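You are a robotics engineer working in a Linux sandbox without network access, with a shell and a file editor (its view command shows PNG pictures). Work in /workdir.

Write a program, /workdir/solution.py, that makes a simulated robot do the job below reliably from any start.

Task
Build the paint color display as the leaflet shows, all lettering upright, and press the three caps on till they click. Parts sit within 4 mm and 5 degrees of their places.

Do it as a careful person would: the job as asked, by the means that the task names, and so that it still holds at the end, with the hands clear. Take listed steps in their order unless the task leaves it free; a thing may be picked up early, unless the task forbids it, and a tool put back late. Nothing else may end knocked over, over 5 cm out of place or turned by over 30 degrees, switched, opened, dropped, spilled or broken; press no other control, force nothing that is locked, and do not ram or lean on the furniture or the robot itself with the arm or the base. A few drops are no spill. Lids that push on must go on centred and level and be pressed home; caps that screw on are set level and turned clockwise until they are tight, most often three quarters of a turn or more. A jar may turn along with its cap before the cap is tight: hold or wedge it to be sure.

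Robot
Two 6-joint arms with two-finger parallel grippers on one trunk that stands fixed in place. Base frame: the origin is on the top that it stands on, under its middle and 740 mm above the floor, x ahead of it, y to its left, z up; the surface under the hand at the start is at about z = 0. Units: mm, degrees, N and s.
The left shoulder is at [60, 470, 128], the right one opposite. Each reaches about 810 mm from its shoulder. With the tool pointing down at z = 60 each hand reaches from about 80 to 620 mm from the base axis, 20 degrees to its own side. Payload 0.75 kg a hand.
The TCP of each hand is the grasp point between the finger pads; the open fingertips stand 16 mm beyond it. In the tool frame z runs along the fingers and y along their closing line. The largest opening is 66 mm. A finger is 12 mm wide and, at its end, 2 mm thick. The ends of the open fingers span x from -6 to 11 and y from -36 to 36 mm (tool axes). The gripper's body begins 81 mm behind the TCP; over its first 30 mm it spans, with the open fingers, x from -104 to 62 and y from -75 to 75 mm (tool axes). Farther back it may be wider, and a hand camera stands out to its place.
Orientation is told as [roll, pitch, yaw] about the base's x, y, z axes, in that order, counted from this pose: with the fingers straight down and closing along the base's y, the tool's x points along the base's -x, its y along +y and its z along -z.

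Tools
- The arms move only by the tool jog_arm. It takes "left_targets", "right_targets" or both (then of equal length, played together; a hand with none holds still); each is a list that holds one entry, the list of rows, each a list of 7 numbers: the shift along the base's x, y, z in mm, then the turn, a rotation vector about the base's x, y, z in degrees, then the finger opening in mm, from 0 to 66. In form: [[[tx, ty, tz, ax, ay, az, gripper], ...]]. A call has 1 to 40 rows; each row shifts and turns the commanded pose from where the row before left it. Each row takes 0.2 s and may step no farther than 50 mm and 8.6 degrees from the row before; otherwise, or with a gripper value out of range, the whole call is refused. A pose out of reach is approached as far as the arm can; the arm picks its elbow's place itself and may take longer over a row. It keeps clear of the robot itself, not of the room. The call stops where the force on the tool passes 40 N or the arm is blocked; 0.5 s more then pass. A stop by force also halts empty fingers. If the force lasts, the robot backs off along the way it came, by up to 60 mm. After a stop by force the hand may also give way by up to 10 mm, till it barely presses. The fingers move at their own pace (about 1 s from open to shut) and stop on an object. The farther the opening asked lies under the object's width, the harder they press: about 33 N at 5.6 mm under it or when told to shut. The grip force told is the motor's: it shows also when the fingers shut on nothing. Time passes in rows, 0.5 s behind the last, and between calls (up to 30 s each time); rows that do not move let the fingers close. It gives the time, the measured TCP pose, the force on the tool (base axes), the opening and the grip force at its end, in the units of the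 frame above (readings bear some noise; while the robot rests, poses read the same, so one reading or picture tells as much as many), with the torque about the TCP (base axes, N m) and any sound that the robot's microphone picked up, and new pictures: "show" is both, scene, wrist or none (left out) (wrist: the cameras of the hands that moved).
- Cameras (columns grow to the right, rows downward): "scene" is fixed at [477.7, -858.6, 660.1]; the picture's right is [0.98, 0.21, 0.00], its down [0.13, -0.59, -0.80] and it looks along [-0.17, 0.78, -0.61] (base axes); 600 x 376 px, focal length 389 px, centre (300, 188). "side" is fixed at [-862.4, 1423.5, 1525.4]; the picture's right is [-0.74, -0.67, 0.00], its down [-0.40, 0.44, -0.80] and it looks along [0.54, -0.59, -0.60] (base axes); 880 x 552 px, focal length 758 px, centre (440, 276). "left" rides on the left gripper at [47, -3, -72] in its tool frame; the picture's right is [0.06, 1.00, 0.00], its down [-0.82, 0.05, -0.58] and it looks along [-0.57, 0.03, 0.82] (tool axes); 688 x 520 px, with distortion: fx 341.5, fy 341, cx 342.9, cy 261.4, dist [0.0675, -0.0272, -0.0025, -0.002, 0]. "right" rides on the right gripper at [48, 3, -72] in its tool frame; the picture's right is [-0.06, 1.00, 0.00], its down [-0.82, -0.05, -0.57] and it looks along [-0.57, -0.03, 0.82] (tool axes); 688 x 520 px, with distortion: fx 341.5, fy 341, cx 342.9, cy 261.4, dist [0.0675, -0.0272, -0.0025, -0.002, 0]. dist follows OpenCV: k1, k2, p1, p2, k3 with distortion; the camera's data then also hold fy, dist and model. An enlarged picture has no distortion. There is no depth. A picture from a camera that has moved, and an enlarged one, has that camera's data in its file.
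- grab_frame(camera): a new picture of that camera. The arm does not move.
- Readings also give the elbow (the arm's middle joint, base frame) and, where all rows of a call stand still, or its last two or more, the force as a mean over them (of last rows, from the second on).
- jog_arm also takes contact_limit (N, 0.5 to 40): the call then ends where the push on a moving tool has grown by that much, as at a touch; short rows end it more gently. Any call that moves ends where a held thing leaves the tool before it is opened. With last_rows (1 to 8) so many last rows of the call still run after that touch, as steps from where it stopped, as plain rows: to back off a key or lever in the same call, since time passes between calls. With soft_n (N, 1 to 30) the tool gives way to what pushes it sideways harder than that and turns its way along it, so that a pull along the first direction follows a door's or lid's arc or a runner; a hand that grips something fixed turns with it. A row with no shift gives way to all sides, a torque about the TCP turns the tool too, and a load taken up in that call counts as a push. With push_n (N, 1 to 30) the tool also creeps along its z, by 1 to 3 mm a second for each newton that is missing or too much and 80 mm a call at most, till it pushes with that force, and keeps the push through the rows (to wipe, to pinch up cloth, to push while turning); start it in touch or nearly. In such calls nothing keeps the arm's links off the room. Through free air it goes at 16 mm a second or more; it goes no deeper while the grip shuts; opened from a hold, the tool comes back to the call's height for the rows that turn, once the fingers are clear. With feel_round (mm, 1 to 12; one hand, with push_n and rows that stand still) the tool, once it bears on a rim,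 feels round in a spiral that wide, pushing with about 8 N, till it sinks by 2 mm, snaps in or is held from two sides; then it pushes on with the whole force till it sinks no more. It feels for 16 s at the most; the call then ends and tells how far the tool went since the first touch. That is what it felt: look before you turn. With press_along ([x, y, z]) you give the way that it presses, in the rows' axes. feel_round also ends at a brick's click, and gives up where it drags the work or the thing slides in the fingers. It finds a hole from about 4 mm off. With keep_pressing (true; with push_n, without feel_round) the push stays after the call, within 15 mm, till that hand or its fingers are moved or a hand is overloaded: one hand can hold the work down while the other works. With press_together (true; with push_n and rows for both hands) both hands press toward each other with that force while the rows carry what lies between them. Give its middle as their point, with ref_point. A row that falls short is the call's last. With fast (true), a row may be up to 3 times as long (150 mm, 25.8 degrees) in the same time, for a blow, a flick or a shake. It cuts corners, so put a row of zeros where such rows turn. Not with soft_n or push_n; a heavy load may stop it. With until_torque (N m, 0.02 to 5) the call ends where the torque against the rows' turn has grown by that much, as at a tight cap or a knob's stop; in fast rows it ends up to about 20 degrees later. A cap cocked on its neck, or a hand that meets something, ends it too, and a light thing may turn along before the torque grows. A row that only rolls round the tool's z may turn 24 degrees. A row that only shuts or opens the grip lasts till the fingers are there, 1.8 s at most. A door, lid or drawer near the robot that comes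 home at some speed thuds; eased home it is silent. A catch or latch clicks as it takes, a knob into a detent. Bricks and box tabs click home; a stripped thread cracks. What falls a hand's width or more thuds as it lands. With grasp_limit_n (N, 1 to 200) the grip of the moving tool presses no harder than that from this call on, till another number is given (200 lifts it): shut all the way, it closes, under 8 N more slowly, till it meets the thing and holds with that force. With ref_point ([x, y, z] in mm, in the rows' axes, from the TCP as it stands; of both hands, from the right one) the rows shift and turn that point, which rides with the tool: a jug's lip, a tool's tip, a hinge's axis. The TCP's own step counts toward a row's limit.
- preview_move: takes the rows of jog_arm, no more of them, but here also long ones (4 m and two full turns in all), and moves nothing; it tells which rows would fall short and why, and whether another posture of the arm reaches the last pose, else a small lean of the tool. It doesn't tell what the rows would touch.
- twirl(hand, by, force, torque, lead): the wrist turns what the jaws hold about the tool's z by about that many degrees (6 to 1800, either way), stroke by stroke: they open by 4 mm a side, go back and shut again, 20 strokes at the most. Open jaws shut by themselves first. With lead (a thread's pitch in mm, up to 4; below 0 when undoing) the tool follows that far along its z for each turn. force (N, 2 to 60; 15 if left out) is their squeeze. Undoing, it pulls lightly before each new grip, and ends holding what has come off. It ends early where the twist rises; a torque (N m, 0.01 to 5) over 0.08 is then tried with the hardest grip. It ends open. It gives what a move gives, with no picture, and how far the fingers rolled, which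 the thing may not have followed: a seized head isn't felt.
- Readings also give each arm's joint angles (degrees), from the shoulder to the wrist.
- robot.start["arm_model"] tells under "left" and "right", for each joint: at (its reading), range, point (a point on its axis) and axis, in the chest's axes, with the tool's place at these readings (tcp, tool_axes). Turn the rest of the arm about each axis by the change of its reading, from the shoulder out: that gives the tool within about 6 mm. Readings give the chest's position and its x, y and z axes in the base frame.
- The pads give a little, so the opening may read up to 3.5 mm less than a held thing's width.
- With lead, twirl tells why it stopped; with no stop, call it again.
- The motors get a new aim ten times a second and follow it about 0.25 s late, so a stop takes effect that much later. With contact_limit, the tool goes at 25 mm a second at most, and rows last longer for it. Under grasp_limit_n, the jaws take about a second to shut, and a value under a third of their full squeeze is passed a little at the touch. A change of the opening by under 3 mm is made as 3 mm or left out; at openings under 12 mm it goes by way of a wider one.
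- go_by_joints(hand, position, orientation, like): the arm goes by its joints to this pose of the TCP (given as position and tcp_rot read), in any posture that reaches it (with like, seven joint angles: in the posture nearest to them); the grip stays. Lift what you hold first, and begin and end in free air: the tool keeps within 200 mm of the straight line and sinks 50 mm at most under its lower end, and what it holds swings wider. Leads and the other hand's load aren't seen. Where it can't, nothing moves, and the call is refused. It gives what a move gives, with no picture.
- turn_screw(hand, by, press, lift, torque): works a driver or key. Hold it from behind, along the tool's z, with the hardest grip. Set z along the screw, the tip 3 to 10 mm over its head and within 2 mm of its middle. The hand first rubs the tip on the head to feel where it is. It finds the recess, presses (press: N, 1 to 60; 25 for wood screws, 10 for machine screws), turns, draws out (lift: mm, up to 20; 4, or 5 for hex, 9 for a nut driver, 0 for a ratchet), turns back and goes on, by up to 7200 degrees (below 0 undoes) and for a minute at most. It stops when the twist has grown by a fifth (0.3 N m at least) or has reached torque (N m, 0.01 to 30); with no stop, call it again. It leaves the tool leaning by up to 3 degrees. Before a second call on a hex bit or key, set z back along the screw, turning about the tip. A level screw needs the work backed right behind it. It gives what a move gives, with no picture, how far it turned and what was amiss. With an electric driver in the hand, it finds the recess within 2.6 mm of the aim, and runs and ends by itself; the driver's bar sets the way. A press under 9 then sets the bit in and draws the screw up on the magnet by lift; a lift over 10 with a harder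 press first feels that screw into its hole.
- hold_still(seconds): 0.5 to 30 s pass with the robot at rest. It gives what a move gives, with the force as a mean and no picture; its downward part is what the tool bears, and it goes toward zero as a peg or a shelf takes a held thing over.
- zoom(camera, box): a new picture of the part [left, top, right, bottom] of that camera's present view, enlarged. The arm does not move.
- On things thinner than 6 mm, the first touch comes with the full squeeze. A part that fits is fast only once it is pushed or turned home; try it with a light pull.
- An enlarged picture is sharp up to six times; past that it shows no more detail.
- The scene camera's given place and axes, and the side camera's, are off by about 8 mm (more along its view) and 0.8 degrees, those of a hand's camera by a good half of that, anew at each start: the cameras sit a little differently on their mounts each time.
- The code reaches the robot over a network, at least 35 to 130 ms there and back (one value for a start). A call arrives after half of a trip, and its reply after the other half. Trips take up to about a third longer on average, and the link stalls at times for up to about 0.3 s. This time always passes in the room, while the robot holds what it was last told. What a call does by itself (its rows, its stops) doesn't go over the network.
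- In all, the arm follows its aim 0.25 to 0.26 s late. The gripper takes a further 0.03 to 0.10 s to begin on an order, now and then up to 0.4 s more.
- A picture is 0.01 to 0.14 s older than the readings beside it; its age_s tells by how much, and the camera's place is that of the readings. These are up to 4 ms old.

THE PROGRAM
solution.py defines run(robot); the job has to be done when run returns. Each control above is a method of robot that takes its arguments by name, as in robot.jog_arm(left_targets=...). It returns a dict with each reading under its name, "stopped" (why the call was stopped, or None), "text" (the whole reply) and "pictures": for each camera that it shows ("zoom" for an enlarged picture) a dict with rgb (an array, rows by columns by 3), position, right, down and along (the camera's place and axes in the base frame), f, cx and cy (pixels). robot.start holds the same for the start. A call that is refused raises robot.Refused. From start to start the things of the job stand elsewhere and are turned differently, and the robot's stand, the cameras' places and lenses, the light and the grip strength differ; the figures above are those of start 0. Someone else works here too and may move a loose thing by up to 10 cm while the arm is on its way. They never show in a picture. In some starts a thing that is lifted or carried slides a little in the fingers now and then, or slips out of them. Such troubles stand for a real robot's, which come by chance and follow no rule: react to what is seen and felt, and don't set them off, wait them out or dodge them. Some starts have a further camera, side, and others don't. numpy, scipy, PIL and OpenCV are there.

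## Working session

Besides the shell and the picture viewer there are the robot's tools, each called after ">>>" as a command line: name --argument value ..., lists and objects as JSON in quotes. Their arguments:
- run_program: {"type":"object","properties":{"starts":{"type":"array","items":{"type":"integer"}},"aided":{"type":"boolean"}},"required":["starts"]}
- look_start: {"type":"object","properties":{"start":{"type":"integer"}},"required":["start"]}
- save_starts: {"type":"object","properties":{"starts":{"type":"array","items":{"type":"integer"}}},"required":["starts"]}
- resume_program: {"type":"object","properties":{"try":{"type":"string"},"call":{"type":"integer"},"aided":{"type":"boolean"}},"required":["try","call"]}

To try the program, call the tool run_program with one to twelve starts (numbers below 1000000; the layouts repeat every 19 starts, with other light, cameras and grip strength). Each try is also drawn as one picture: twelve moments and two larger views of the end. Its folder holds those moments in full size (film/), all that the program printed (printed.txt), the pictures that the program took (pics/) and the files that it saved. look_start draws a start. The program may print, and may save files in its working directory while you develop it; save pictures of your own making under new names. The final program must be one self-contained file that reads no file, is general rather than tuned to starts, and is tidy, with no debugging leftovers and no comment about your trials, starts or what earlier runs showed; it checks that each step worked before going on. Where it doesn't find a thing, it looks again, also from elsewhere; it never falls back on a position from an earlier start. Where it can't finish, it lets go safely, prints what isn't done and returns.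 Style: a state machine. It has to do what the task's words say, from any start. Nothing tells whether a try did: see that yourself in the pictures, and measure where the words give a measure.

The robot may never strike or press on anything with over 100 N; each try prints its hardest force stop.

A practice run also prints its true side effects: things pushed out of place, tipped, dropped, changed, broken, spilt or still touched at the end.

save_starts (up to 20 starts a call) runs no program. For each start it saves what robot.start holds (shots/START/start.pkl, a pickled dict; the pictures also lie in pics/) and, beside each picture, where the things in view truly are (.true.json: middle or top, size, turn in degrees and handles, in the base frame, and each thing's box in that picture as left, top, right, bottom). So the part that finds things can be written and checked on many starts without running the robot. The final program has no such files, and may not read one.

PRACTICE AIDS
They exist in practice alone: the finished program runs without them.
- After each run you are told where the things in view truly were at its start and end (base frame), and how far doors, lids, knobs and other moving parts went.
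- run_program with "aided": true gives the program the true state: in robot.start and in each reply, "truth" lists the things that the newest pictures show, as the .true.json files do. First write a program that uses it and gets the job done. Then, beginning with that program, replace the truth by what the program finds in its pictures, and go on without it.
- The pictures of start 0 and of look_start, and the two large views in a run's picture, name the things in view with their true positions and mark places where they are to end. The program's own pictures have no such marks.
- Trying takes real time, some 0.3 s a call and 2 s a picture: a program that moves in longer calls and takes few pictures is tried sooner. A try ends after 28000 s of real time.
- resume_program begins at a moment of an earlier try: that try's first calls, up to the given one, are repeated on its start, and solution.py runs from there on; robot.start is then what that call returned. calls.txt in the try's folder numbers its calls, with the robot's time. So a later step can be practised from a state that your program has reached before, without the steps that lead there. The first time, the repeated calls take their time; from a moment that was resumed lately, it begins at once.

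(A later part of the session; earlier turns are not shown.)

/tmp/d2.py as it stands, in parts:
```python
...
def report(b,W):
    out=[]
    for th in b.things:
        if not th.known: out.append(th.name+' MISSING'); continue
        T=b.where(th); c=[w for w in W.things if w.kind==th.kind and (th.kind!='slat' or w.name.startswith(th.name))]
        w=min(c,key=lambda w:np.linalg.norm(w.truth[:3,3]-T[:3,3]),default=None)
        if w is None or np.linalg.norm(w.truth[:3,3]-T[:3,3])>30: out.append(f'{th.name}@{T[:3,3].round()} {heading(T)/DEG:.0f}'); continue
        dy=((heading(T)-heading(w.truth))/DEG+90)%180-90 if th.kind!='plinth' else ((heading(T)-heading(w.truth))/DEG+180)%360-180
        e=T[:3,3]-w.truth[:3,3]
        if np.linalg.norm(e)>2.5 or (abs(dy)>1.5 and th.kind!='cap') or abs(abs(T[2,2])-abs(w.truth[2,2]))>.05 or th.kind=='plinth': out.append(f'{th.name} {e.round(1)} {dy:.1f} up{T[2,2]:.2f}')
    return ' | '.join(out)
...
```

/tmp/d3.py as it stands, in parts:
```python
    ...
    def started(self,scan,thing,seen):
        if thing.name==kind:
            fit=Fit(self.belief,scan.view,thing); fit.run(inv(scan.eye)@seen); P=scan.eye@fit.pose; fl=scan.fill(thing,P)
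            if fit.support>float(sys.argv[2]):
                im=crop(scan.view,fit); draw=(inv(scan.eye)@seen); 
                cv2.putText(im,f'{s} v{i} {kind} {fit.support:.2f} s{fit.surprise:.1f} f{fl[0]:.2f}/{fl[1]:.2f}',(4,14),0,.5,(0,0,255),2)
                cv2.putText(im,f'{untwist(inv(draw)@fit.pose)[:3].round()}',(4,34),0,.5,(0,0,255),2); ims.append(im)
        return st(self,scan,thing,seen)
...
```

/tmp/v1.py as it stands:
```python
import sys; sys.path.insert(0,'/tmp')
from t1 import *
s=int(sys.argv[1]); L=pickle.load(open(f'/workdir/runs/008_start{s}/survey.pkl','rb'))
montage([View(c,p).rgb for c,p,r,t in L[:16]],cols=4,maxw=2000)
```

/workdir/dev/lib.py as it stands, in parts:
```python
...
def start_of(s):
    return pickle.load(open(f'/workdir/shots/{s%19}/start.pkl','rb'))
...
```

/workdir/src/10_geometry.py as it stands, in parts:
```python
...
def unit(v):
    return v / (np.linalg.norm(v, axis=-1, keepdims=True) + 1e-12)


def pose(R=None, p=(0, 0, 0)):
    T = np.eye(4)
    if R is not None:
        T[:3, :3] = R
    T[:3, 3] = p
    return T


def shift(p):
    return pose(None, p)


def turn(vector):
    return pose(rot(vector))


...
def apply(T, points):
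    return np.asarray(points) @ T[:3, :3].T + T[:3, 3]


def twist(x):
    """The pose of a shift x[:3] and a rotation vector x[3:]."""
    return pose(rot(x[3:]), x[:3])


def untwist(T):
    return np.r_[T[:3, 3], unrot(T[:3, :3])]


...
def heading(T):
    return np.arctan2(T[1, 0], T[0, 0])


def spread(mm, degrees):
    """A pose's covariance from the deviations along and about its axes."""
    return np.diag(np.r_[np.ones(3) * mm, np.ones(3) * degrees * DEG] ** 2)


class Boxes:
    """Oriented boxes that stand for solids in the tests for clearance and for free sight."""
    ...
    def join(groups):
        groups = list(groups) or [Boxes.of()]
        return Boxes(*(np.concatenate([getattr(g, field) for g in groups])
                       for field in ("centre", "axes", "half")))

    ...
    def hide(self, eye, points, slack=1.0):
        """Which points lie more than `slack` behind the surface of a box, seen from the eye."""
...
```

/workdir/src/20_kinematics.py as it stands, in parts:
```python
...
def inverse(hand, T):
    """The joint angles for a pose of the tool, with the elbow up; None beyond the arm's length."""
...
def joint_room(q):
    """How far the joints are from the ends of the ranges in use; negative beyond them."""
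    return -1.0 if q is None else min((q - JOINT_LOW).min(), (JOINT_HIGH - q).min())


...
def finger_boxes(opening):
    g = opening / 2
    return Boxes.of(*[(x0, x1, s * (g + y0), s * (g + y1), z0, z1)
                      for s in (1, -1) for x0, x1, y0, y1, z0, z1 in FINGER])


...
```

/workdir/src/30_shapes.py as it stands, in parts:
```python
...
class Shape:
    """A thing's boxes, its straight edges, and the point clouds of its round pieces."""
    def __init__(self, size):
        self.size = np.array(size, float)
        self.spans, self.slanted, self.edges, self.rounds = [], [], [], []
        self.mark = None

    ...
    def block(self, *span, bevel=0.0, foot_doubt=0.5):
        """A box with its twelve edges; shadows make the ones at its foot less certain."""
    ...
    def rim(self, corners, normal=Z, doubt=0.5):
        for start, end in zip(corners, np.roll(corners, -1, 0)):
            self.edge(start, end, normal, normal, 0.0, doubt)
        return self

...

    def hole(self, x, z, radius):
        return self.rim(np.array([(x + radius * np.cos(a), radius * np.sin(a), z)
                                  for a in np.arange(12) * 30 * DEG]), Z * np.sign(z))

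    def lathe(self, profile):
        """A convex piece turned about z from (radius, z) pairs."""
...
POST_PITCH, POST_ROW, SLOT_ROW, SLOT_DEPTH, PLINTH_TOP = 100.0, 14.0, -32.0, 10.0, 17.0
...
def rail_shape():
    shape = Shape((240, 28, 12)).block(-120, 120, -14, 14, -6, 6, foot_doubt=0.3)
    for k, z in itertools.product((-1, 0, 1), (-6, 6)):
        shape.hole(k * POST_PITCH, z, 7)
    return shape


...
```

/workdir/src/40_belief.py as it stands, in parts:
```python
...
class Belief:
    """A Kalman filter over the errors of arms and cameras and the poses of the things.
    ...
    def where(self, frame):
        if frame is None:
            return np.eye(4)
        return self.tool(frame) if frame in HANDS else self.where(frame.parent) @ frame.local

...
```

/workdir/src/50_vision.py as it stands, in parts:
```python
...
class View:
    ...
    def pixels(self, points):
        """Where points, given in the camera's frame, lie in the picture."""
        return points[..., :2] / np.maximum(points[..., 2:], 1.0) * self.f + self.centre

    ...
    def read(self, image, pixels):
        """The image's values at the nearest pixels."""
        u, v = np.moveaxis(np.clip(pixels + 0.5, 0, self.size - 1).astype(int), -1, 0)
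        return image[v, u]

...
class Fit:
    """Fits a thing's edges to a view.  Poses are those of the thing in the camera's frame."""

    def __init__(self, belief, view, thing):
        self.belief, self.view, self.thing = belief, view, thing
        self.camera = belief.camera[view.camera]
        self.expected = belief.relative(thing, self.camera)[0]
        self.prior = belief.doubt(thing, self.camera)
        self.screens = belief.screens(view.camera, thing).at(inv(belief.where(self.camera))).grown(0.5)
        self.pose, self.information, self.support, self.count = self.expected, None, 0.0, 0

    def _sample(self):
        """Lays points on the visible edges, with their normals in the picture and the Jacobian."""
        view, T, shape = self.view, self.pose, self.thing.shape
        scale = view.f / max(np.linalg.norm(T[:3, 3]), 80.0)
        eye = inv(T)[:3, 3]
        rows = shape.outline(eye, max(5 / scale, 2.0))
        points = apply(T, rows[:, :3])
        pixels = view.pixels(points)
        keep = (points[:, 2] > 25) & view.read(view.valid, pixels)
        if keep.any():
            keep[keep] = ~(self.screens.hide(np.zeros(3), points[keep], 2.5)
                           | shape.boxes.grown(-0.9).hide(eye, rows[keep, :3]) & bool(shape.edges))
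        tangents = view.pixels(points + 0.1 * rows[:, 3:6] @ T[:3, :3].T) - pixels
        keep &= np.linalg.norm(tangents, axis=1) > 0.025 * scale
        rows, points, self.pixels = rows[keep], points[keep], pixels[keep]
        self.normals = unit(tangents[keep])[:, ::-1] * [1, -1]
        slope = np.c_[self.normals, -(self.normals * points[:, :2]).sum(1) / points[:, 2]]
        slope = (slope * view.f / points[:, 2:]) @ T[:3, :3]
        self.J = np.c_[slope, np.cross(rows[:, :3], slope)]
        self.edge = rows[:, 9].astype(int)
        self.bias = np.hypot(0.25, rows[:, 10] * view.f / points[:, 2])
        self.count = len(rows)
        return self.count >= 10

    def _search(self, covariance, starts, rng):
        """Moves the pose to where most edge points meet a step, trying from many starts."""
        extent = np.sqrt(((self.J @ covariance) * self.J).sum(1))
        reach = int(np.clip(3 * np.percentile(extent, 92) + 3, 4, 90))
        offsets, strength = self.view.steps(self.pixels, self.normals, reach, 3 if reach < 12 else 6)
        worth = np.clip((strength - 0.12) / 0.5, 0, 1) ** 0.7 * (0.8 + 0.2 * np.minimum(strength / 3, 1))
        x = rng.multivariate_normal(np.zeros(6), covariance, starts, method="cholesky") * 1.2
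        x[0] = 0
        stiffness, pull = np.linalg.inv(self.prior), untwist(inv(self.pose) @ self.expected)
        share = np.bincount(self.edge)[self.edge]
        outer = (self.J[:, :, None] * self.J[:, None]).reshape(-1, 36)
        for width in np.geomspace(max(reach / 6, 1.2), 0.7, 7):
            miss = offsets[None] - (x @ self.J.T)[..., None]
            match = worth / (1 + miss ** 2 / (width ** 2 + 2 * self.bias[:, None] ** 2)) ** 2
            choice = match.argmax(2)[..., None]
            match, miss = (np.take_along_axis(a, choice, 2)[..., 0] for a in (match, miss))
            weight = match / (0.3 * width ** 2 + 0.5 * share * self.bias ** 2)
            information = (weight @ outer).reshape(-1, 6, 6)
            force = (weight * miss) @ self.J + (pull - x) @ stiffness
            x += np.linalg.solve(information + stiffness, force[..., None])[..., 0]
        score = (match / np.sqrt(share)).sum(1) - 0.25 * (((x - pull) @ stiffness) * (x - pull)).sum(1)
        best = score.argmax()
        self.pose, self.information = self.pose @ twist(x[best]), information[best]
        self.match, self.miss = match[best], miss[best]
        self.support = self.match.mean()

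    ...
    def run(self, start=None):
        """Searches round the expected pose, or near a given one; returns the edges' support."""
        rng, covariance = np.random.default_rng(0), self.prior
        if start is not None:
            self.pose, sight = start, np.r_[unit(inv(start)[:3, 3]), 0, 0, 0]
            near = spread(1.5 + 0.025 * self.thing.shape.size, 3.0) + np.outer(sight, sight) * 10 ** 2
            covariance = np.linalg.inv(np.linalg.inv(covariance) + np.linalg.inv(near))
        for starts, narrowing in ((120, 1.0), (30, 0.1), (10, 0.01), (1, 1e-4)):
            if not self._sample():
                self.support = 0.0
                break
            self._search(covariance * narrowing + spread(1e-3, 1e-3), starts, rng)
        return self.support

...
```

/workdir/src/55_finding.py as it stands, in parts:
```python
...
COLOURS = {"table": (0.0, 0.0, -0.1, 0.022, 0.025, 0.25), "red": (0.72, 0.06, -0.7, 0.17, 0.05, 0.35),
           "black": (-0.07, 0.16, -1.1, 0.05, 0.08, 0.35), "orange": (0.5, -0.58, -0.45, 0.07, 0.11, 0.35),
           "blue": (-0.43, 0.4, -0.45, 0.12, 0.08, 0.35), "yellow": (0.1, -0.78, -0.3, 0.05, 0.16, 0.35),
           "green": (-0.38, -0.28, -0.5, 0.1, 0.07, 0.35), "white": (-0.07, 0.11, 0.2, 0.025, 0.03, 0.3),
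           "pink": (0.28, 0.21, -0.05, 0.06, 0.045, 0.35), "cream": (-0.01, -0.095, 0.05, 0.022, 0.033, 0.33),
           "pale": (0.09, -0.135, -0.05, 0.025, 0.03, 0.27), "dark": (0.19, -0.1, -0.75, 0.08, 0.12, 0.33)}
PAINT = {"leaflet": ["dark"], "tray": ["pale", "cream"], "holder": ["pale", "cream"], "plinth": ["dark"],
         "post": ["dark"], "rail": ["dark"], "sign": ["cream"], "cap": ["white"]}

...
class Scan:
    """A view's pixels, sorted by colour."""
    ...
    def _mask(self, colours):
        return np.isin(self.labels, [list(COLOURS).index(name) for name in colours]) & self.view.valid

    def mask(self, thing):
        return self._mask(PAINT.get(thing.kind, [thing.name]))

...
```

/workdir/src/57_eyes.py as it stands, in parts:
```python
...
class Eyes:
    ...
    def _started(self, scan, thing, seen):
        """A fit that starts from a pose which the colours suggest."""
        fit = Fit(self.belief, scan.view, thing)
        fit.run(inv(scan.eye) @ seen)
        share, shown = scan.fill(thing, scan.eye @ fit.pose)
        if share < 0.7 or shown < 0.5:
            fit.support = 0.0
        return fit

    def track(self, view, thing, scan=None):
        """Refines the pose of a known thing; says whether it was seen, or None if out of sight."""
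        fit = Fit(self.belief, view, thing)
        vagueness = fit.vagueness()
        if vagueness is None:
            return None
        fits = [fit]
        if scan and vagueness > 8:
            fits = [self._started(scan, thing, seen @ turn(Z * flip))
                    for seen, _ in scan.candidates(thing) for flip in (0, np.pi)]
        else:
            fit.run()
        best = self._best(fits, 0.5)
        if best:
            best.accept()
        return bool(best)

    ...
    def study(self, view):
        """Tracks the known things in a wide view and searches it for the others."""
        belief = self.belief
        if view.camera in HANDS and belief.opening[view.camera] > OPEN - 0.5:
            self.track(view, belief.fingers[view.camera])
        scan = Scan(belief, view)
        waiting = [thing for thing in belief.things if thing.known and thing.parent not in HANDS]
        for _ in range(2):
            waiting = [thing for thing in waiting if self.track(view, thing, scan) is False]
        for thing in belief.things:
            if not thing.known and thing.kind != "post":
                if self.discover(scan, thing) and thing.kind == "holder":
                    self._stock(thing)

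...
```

View /tmp/m.png

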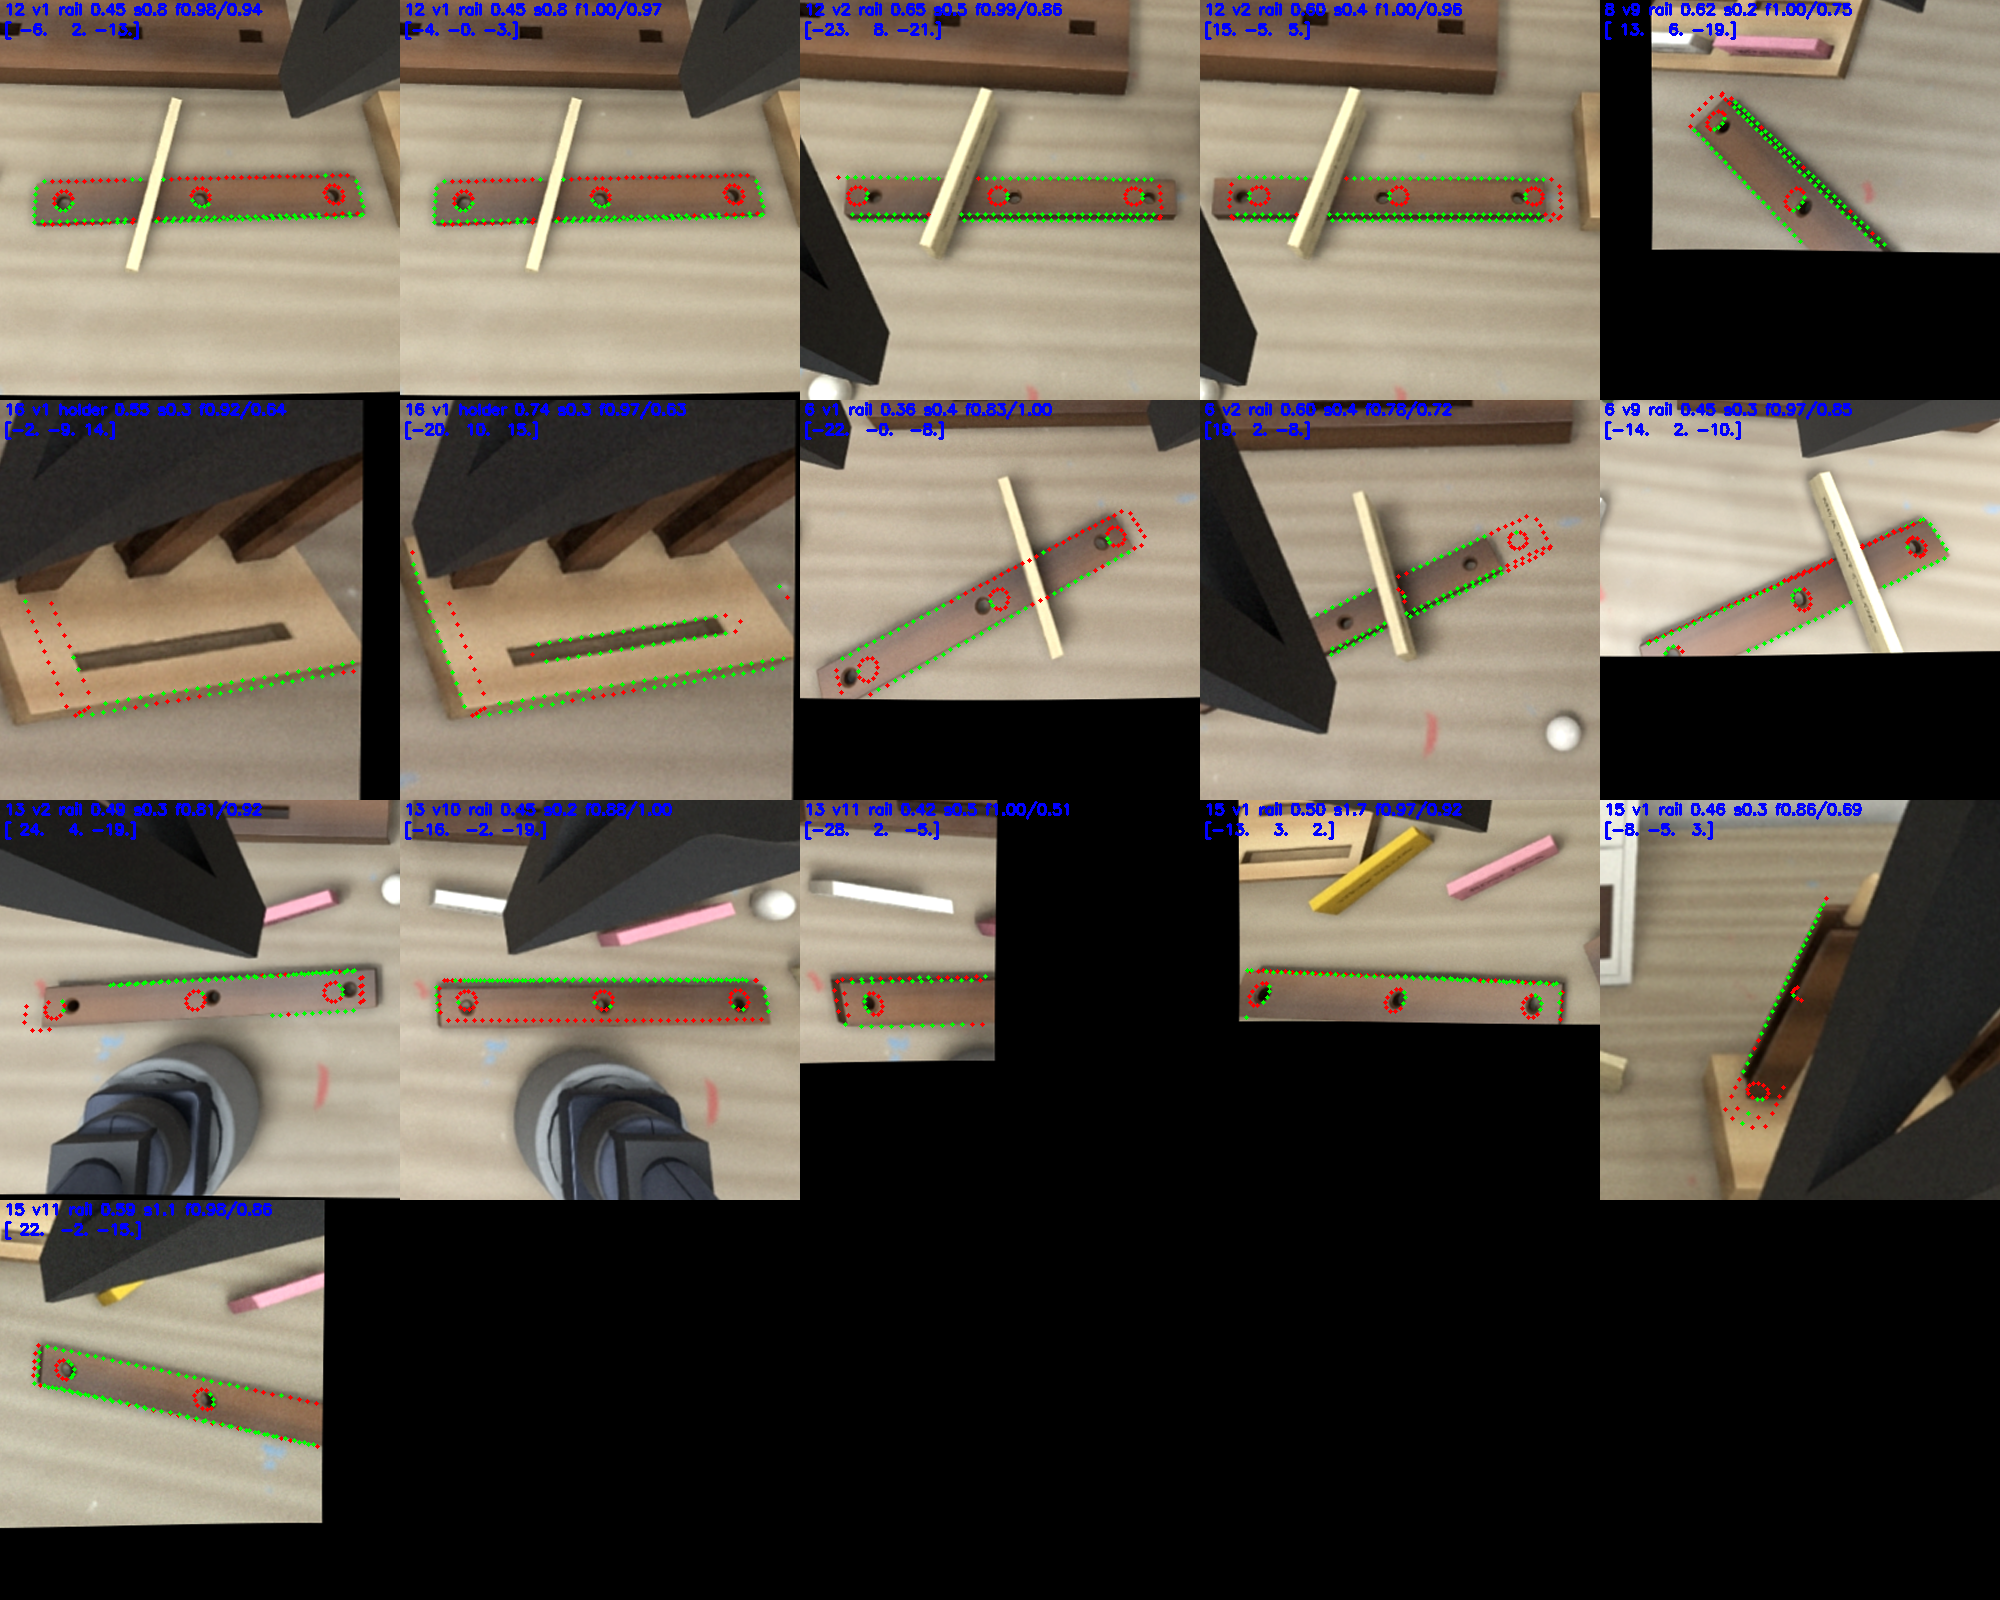

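```bash
cd /workdir; python - <<'E'
s=open('src/30_shapes.py').read()
s=s.replace('''    def hole(self, x, z, radius):
        return self.rim(np.array([(x + radius * np.cos(a), radius * np.sin(a), z)
                                  for a in np.arange(12) * 30 * DEG]), Z * np.sign(z))

''','')
s=s.replace('''    shape = Shape((240, 28, 12)).block(-120, 120, -14, 14, -6, 6, foot_doubt=0.3)
    for k, z in itertools.product((-1, 0, 1), (-6, 6)):
        shape.hole(k * POST_PITCH, z, 7)
    return shape
''','''    return Shape((240, 28, 12)).block(-120, 120, -14, 14, -6, 6, foot_doubt=0.3)
''')
open('src/30_shapes.py','w').write(s)
s=open('src/50_vision.py').read()
s=s.replace('''    def __init__(self, belief, view, thing):
        self.belief, self.view, self.thing = belief, view, thing
''','''    def __init__(self, scan, thing):
        belief, view = scan.belief, scan.view
        self.belief, self.view, self.thing, self.mask = belief, view, thing, scan.mask(thing)
''')
s=s.replace('''        self.edge = rows[:, 9].astype(int)
''','''        self.outward = np.sign((slope * rows[:, 6:9]).sum(1))
        self.edge = rows[:, 9].astype(int)
''')
s=s.replace('''    def _search(self, covariance, starts, rng):''','''    def _likeness(self, offsets):
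        """How well the colours on both sides of each step suit the edge, from 0 to 1."""
        sides = offsets[..., None] + [-4, -2, 2, 4]
        own = self.view.read(self.mask, self.pixels[:, None, None] + sides[..., None] * self.normals[:, None, None])
        before, after, outward = own[..., :2].mean(2), own[..., 2:].mean(2), self.outward[:, None]
        return np.where(outward, np.maximum(outward * (before - after), 0), np.minimum(before, after))

    def _search(self, covariance, starts, rng):''')
s=s.replace('''        worth = np.clip((strength - 0.12) / 0.5, 0, 1) ** 0.7 * (0.8 + 0.2 * np.minimum(strength / 3, 1))
''','''        clear = np.clip((strength - 0.12) / 0.5, 0, 1) ** 0.7 * (0.8 + 0.2 * np.minimum(strength / 3, 1))
        worth = clear * (0.35 + 0.65 * self._likeness(offsets))
''')
s=s.replace('''        self.match, self.miss = match[best], miss[best]
''','''        self.miss = miss[best]
        self.match = (clear / (1 + (offsets - (self.J @ x[best])[:, None]) ** 2
                               / (0.8 + 2 * self.bias[:, None] ** 2)) ** 2).max(1)
''')
s=s.replace('''            self.pose, sight = start, np.r_[unit(inv(start)[:3, 3]), 0, 0, 0]
            near = spread(1.5 + 0.025 * self.thing.shape.size, 3.0) + np.outer(sight, sight) * 10 ** 2
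            covariance = np.linalg.inv(np.linalg.inv(covariance) + np.linalg.inv(near))
''','''            sight = np.r_[unit(inv(start)[:3, 3]), 0, 0, 0]
            near = spread(1.5 + 0.025 * self.thing.shape.size, 3.0) + np.outer(sight, sight) * 15 ** 2
            gain = near @ np.linalg.inv(near + self.prior)
            self.pose, covariance = start @ twist(gain @ untwist(inv(start) @ self.expected)), near - gain @ near
''')
s=s.replace("covariance * narrowing + spread(1e-3, 1e-3)","(covariance + covariance.T) * narrowing / 2 + spread(1e-3, 1e-3)")
open('src/50_vision.py','w').write(s)
s=open('src/55_finding.py').read()
s=s.replace('"cap": ["white"]}','"cap": ["white"], "fingers": ["black"]}')
s=s.replace('''        return np.isin(self.labels, [list(COLOURS).index(name) for name in colours]) & self.view.valid
''','''        return np.isin(list(COLOURS), colours)[self.labels] & self.view.valid
''')
open('src/55_finding.py','w').write(s)
s=open('src/57_eyes.py').read()
s=s.replace("Fit(self.belief, scan.view, thing)","Fit(scan, thing)").replace("def track(self, view, thing, scan=None)","def track(self, scan, thing)").replace("Fit(self.belief, view, thing)","Fit(scan, thing)")
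s=s.replace("if scan and vagueness > 8:",'if vagueness > 8 and thing.kind != "fingers":')
s=s.replace('''        if view.camera in HANDS and belief.opening[view.camera] > OPEN - 0.5:
            self.track(view, belief.fingers[view.camera])
        scan = Scan(belief, view)
''','''        scan = Scan(belief, view)
        if view.camera in HANDS and belief.opening[view.camera] > OPEN - 0.5:
            self.track(scan, belief.fingers[view.camera])
''').replace("self.track(view, thing, scan)","self.track(scan, thing)")
open('src/57_eyes.py','w').write(s)
s=open('/tmp/d3.py').read().replace("Fit(self.belief,scan.view,thing)","Fit(scan,thing)"); open('/tmp/d3.py','w').write(s)
s=open('/tmp/d2.py').read()
s=s.replace("    out=[]\n","""    out=[]; A=[(b.where(t)[:2,3],w.truth[:2,3]) for t in b.things if t.known for w in W.things if w.kind==t.kind and (t.kind!='slat' or w.name.startswith(t.name)) and np.linalg.norm(b.where(t)[:3,3]-w.truth[:3,3])<25]
    A=np.array(A); keep=np.ones(len(A),bool)
    for _ in range(3):
        ma,mw=A[keep,0].mean(0),A[keep,1].mean(0); a,w=A[keep,0]-ma,A[keep,1]-mw; ang=np.arctan2((a[:,0]*w[:,1]-a[:,1]*w[:,0]).sum(),(a*w).sum())
        G=shift([*mw,0])@turn(Z*ang)@shift([*-ma,0]); e=np.linalg.norm(apply(G,np.c_[A[:,0],0*A[:,0,0]])[:,:2]-A[:,1],axis=1); keep=e<max(2,np.percentile(e,75))
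    b.gauge=G
""").replace("T=b.where(th); c=","T=G@b.where(th); c=").replace("out.append(f'{th.name}@{T[:3,3].round()} {heading(T)/DEG:.0f}'); continue","out+=[f'{th.name}@{T[:3,3].round()} {heading(T)/DEG:.0f}']*(th.kind not in('tray','holder','leaflet')); continue").replace(" or th.kind=='plinth': out",": out")
open('/tmp/d2.py','w').write(s)
E
python /tmp/d2.py "[1,5,6,8,12,13,15,16,104,218]"
```

```text
1 8s post [ 0.2  5.2 -0.3] -0.1 up1.00 | post [-0.   3.4 -0.7] -0.4 up1.00 | post [-0.   3.4 -0.7] -0.4 up1.00 | cap@[ 243. -369.   12.] 61
5 8s blue MISSING | cap@[ 341. -564.   12.] 5
6 8s black [-14.4 -10.5   3.7] 0.0 up1.00 | cap@[ 340. -437.   12.] 29
8 8s white [ 0.9 -1.5 -5.3] -0.5 up1.00 | pink [ 0.4  6.6 -2.3] -0.6 up1.00 | cap@[ 278. -237.   12.] -25
12 7s cap@[ 455. -327.   12.] 87 | cap MISSING
13 7s red [0.3 0.  3. ] -0.1 up1.00 | black [ 0.3 -0.1  2.8] -0.5 up1.00 | green [ 0.1 -0.2  3.6] -0.0 up1.00 | white@[ 660. -344.    4.] -90 | pink [ 1.9 -9.1  2.1] 0.4 up1.00 | cap@[ 143. -343.   11.] -26
15 7s red [ -4.7 -10.8   6.9] -0.5 up1.00 | cap@[ 316. -488.   12.] 144
16 7s cap@[  86. -216.   11.] -125
104 7s red [ 4.  -0.9 -2.8] 0.5 up1.00 | black MISSING | green [ 0.2 -2.8  3.1] 0.5 up1.00 | white@[ 660. -379.    6.] -91 | cap@[ 238. -485.   12.] 87
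218 7s black MISSING | white@[ 442. -210.   19.] 93 | cap@[ 238. -486.   12.] 118
```

```bash
cd /workdir; python /tmp/d3.py "[(5,'blue'),(6,'black'),(104,'black'),(13,'white'),(218,'white'),(15,'red'),(13,'pink'),(8,'pink')]" .4; python /tmp/v1.py 104; cp /tmp/m.png /tmp/m2.png;  python /tmp/d3.py "[(5,'blue'),(6,'black'),(104,'black'),(13,'white'),(218,'white'),(15,'red'),(13,'pink'),(8,'pink')]" .4
```

```text
14
14
```

View /tmp/m.png

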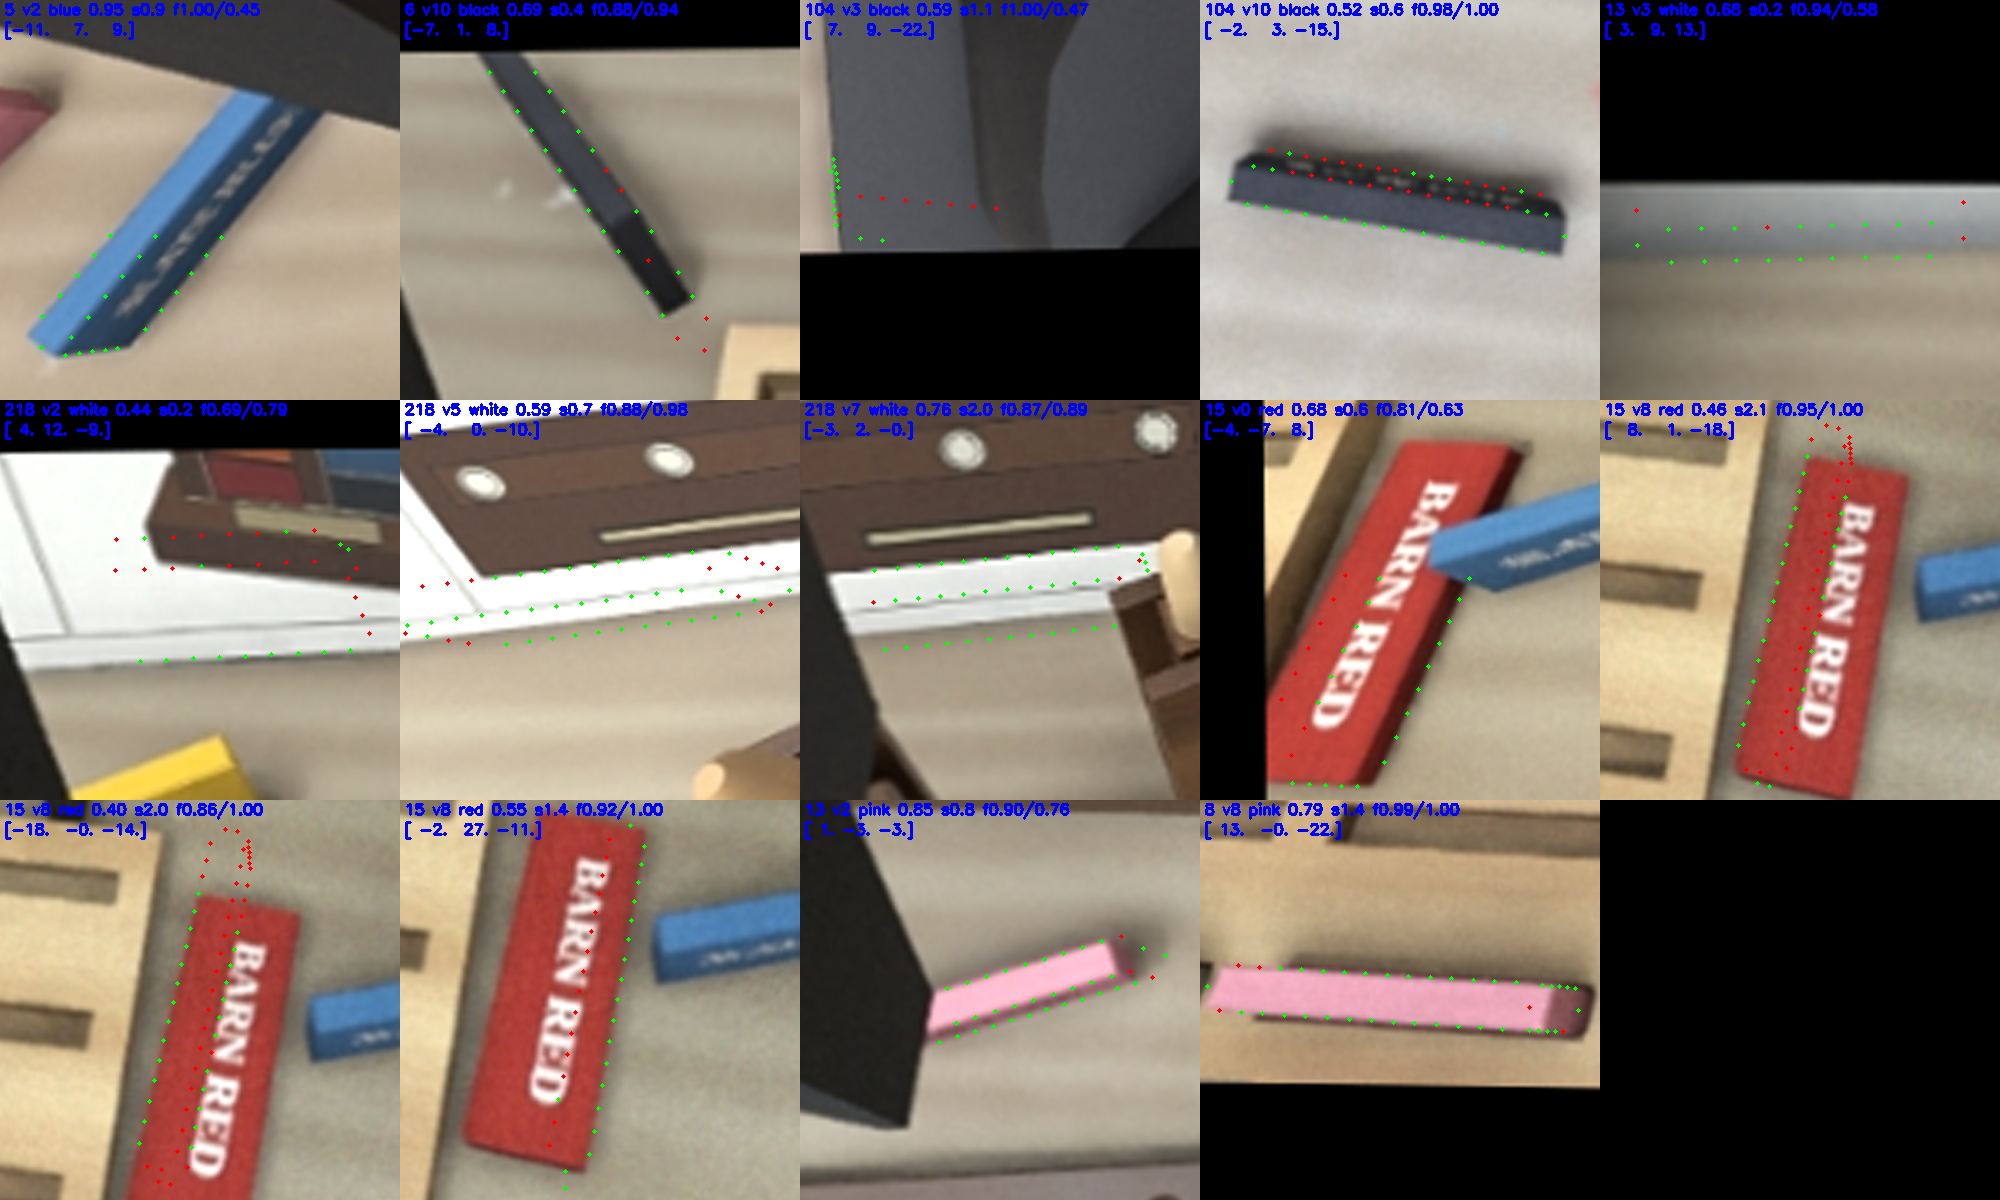

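View /tmp/m2.png

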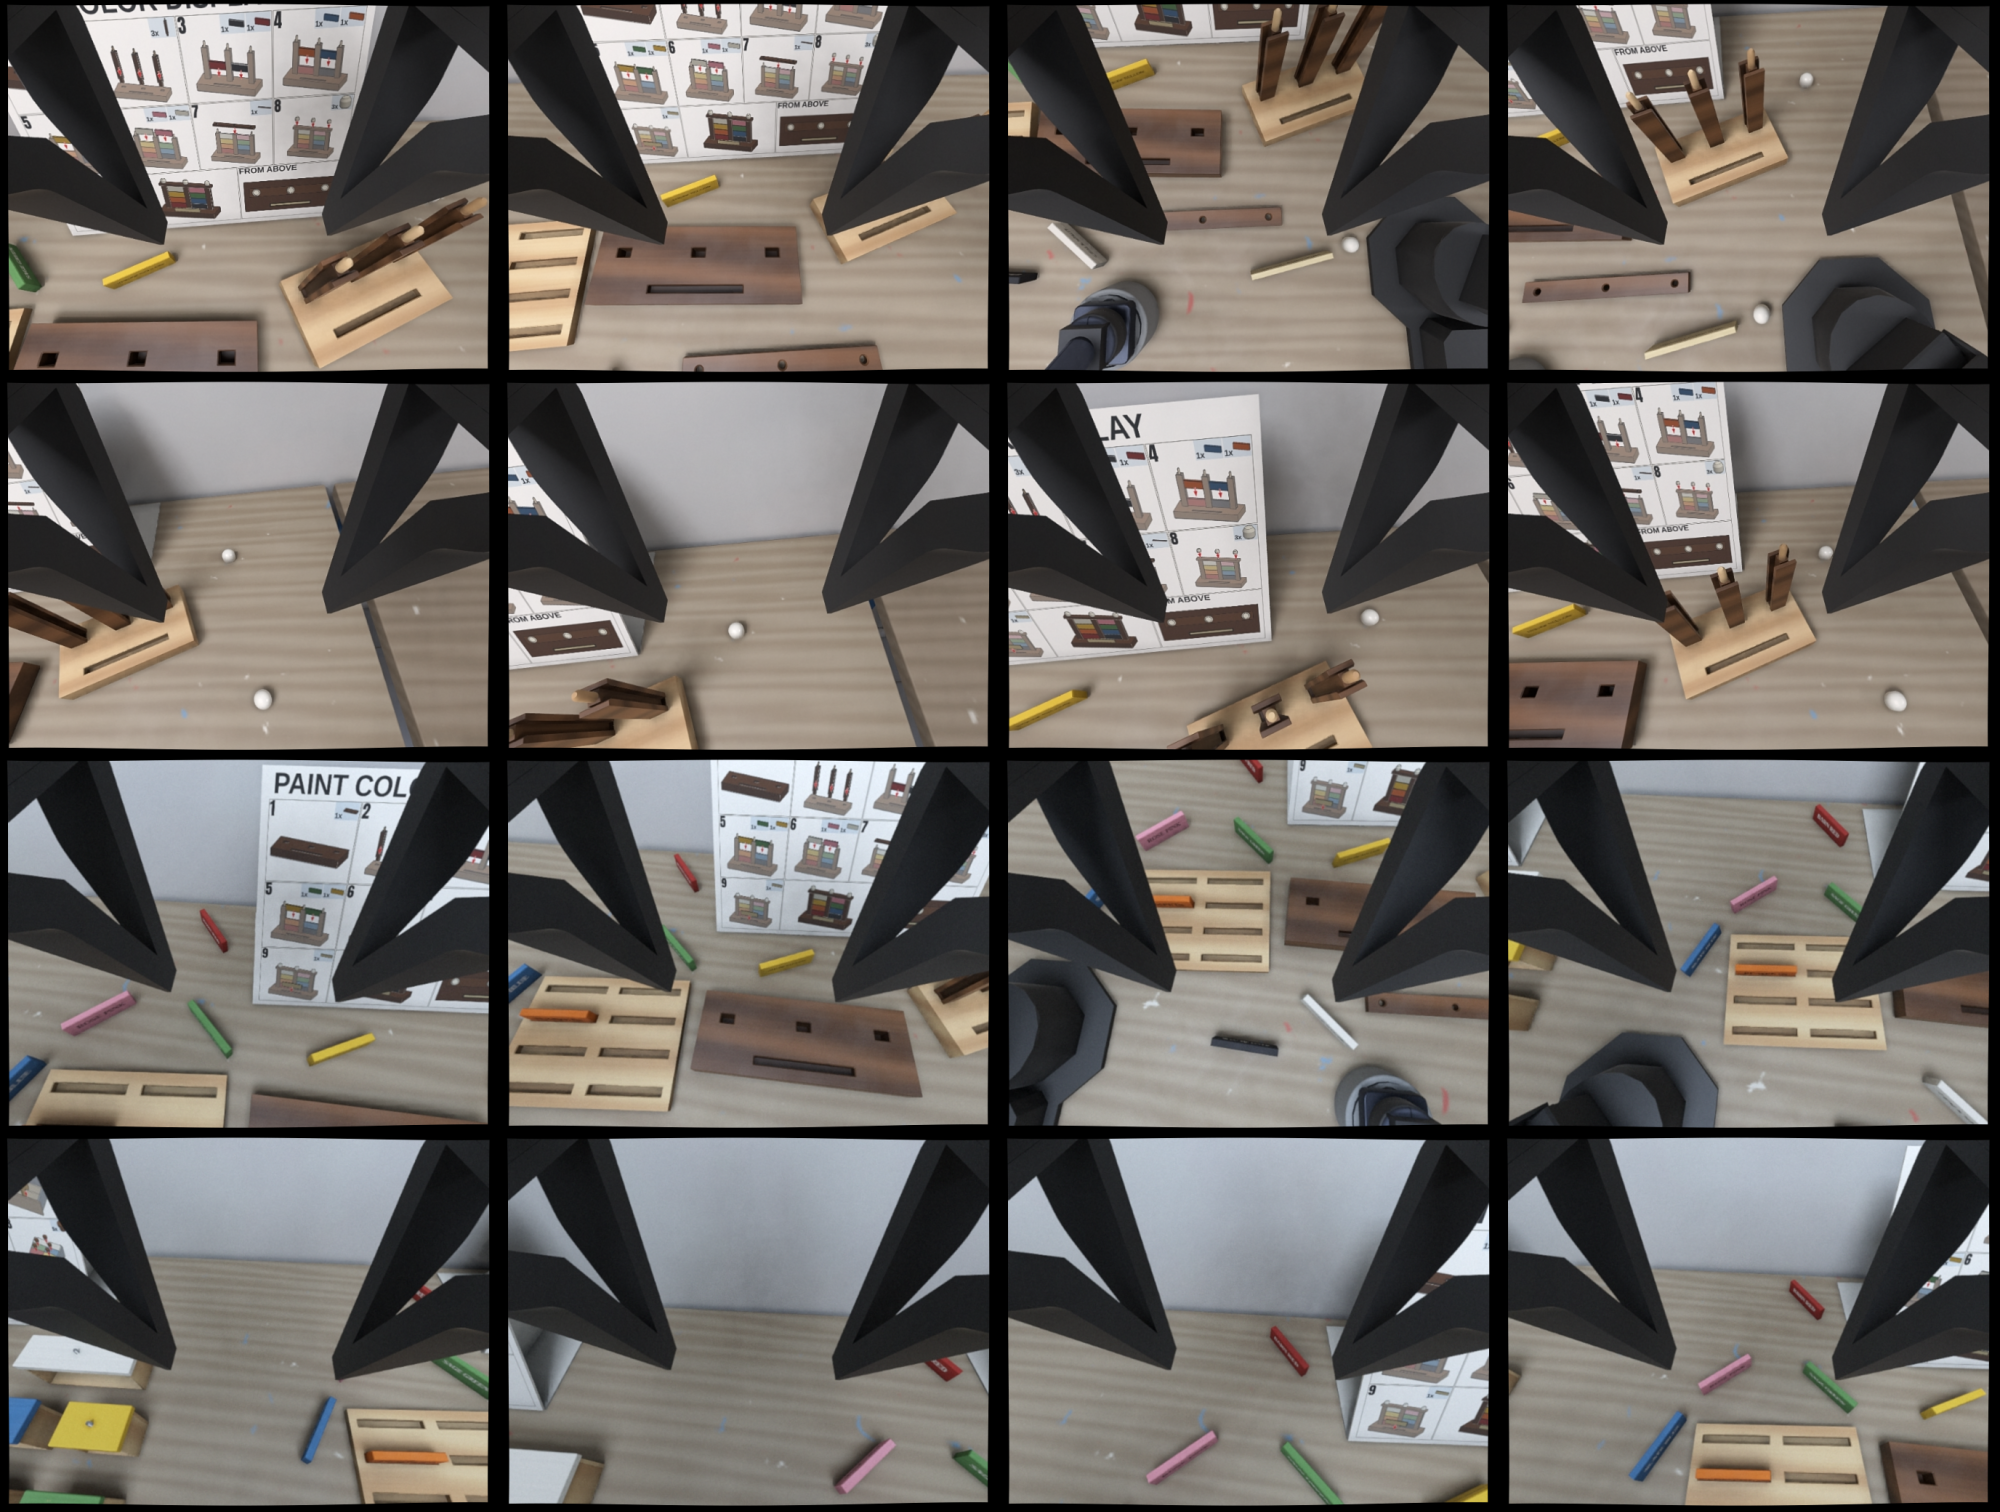

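```bash
cd /workdir; ls runs/00[3-7]*/pics | grep -i zoom | head; f=$(ls runs/00[2-7]*/pics/*zoom*.json | head -3); for x in $f; do echo $x; cat $x; echo; python -c "
from PIL import Image; print(Image.open('${x%.json}.png').size)"; done; grep -h zoom runs/00[2-7]*/calls.txt | head; cat > /tmp/cov.py <<'E'
import sys; sys.path.insert(0,'/tmp')
from t1 import *
b=Belief(start_of(0)); xs=np.arange(40,661,40); ys=np.arange(600,-601,-40)
POSES=eval(sys.argv[1])
cnt=np.zeros((len(xs),len(ys)),int)
for h in HANDS:
  for x,y,z,p,yaw in POSES:
    T=pose(rot(Z*yaw*SIDE[h]*DEG)@rot(Y*p*DEG)@DOWN,[x,y*SIDE[h],z]); q=inverse(h,T)
    if h=='left': print((x,y,z,p,yaw),None if q is None else (q/DEG).round(),round(joint_room(q)/DEG))
    C=T@b.mount[h]; scr=Boxes.join([finger_boxes(66).at(T),MAST,ARM_FEET])
    G=np.array([(a,c,16) for a in xs for c in ys],float); ok=np.ones(len(G),bool)
    for d in ((35,0),(-35,0),(0,35),(0,-35)):
        P=G+[*d,0]; Q=apply(inv(C),P); u=Q[:,:2]/Q[:,2:]*341
        ok&=(Q[:,2]>0)&(abs(u[:,0])<320)&(abs(u[:,1])<240)&~scr.hide(C[:3,3],P)&(np.linalg.norm(Q,axis=1)<620)
    cnt+=ok.reshape(cnt.shape)
for x,r in list(zip(xs,cnt))[::-1]: print(f'{x:4d}',' '.join(map(str,r)))
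E
python /tmp/cov.py "[(330,130,290,8,0),(220,60,300,12,0),(110,110,310,20,-20),(130,290,310,22,0),(280,300,300,15,0),(260,500,310,20,20),(430,470,280,15,0),(430,280,270,5,0)]"
```

```text
002_zoom.json
002_zoom.png
003_zoom.json
003_zoom.png
004_zoom.json
004_zoom.png
052_zoom.json
052_zoom.png
056_zoom.json
056_zoom.png
runs/003_start0/pics/002_zoom.json
{"position": [239.4, -21.5, 350.7], "right": [0.0562, 0.9984, 0.0065], "down": [0.6632, -0.0422, 0.7473], "along": [0.7464, -0.0377, -0.6645], "f": 348.1, "cx": 340.5, "cy": 257.9, "age_s": 0.04}
(688, 516)
runs/003_start0/pics/003_zoom.json
{"position": [239.4, -21.6, 351.1], "right": [0.0563, 0.9984, 0.0074], "down": [0.6626, -0.0428, 0.7477], "along": [0.7469, -0.0372, -0.6639], "f": 560.5, "cx": 331.7, "cy": 100.5, "age_s": 0.043}
(688, 516)
runs/003_start0/pics/004_zoom.json
{"position": [477.7, -858.6, 660.1], "right": [0.9782, 0.2078, 0.0], "down": [0.126, -0.5933, -0.795], "along": [-0.1652, 0.7777, -0.6065], "f": 731.8, "cx": 300.0, "cy": 165.4, "age_s": 0.112}
(600, 376)
2 1.7 s zoom
3 1.8 s zoom
4 1.8 s zoom
46 36.1 s zoom
49 37.8 s zoom
53 41.0 s zoom
56 43.0 s zoom
59 44.5 s zoom
27 20.2 s zoom
52 39.1 s zoom
(330, 130, 290, 8, 0) [-49.  23.  46.  -7. 116. -51.] 4
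(220, 60, 300, 12, 0) [-64.  26.  40. -12. 119. -69.] 1
(110, 110, 310, 20, -20) [-73.  10.  63. -18. 118. -60.] 2
(130, 290, 310, 22, 0) [-51. -23. 100. -19. 116. -58.] 4
(280, 300, 300, 15, 0) [-32.  -6.  85.  -9. 114. -35.] 6
(260, 500, 310, 20, 20) [ 11. -16.  93.  -3. 122. -10.] -2
(430, 470, 280, 15, 0) [  0.  14.  63.   0. 118.   0.] 2
(430, 280, 270, 5, 0) [-26.  16.  61.  -2. 108. -27.] 12
 640 2 2 2 3 2 3 3 2 3 3 3 4 3 2 3 4 3 2 3 4 3 3 3 2 3 3 3 3 2 2 2
 600 2 2 2 3 2 2 3 2 4 4 4 3 3 3 3 4 3 3 3 3 4 4 3 2 3 2 2 3 2 2 2
 560 1 2 2 2 2 2 2 2 3 4 4 3 2 3 3 4 3 3 2 3 4 4 3 2 2 2 2 2 2 2 1
 520 1 2 2 2 2 2 2 2 2 4 3 4 3 4 3 2 3 4 3 4 3 3 2 2 2 2 2 2 2 2 1
 480 1 1 2 3 4 4 3 3 3 4 5 4 4 4 5 4 5 5 4 4 5 4 3 3 3 4 4 3 2 1 1
 440 1 2 3 4 4 4 4 3 3 3 5 6 6 5 5 4 5 5 6 6 5 3 3 3 4 4 4 4 3 2 1
 400 2 2 3 3 4 4 4 4 4 4 5 5 4 4 4 4 4 4 4 5 4 4 4 4 4 4 4 3 3 2 2
 360 2 2 2 2 3 3 4 4 3 3 2 5 4 5 6 4 6 4 4 5 2 4 3 4 4 3 3 2 2 2 2
 320 1 1 1 1 2 2 3 3 3 3 2 4 5 5 5 6 5 5 5 4 2 4 3 3 3 2 2 1 1 1 1
 280 1 1 2 1 1 3 4 4 4 4 3 2 4 3 3 4 3 3 4 2 3 4 4 4 4 3 1 1 2 1 1
 240 1 2 2 2 2 3 3 3 4 3 2 3 3 4 5 4 5 4 3 3 2 3 4 3 3 3 2 2 2 2 0
 200 1 2 2 2 2 3 3 3 3 3 4 4 3 3 4 4 4 3 3 4 4 3 3 3 3 2 2 2 2 2 1
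 160 1 1 1 1 1 1 2 3 2 2 2 3 3 3 3 4 3 3 3 2 2 2 2 3 2 1 1 1 1 1 1
 120 1 1 0 0 0 2 2 2 2 2 2 1 1 1 1 0 1 1 1 1 2 2 2 2 2 2 0 0 0 1 1
  80 0 0 0 0 0 0 2 2 2 2 2 2 2 2 0 0 0 2 2 2 2 2 2 2 2 0 0 0 0 0 0
  40 0 0 0 0 0 0 1 1 2 2 2 2 2 0 0 0 0 0 2 2 2 2 2 1 1 0 0 0 0 0 0
```

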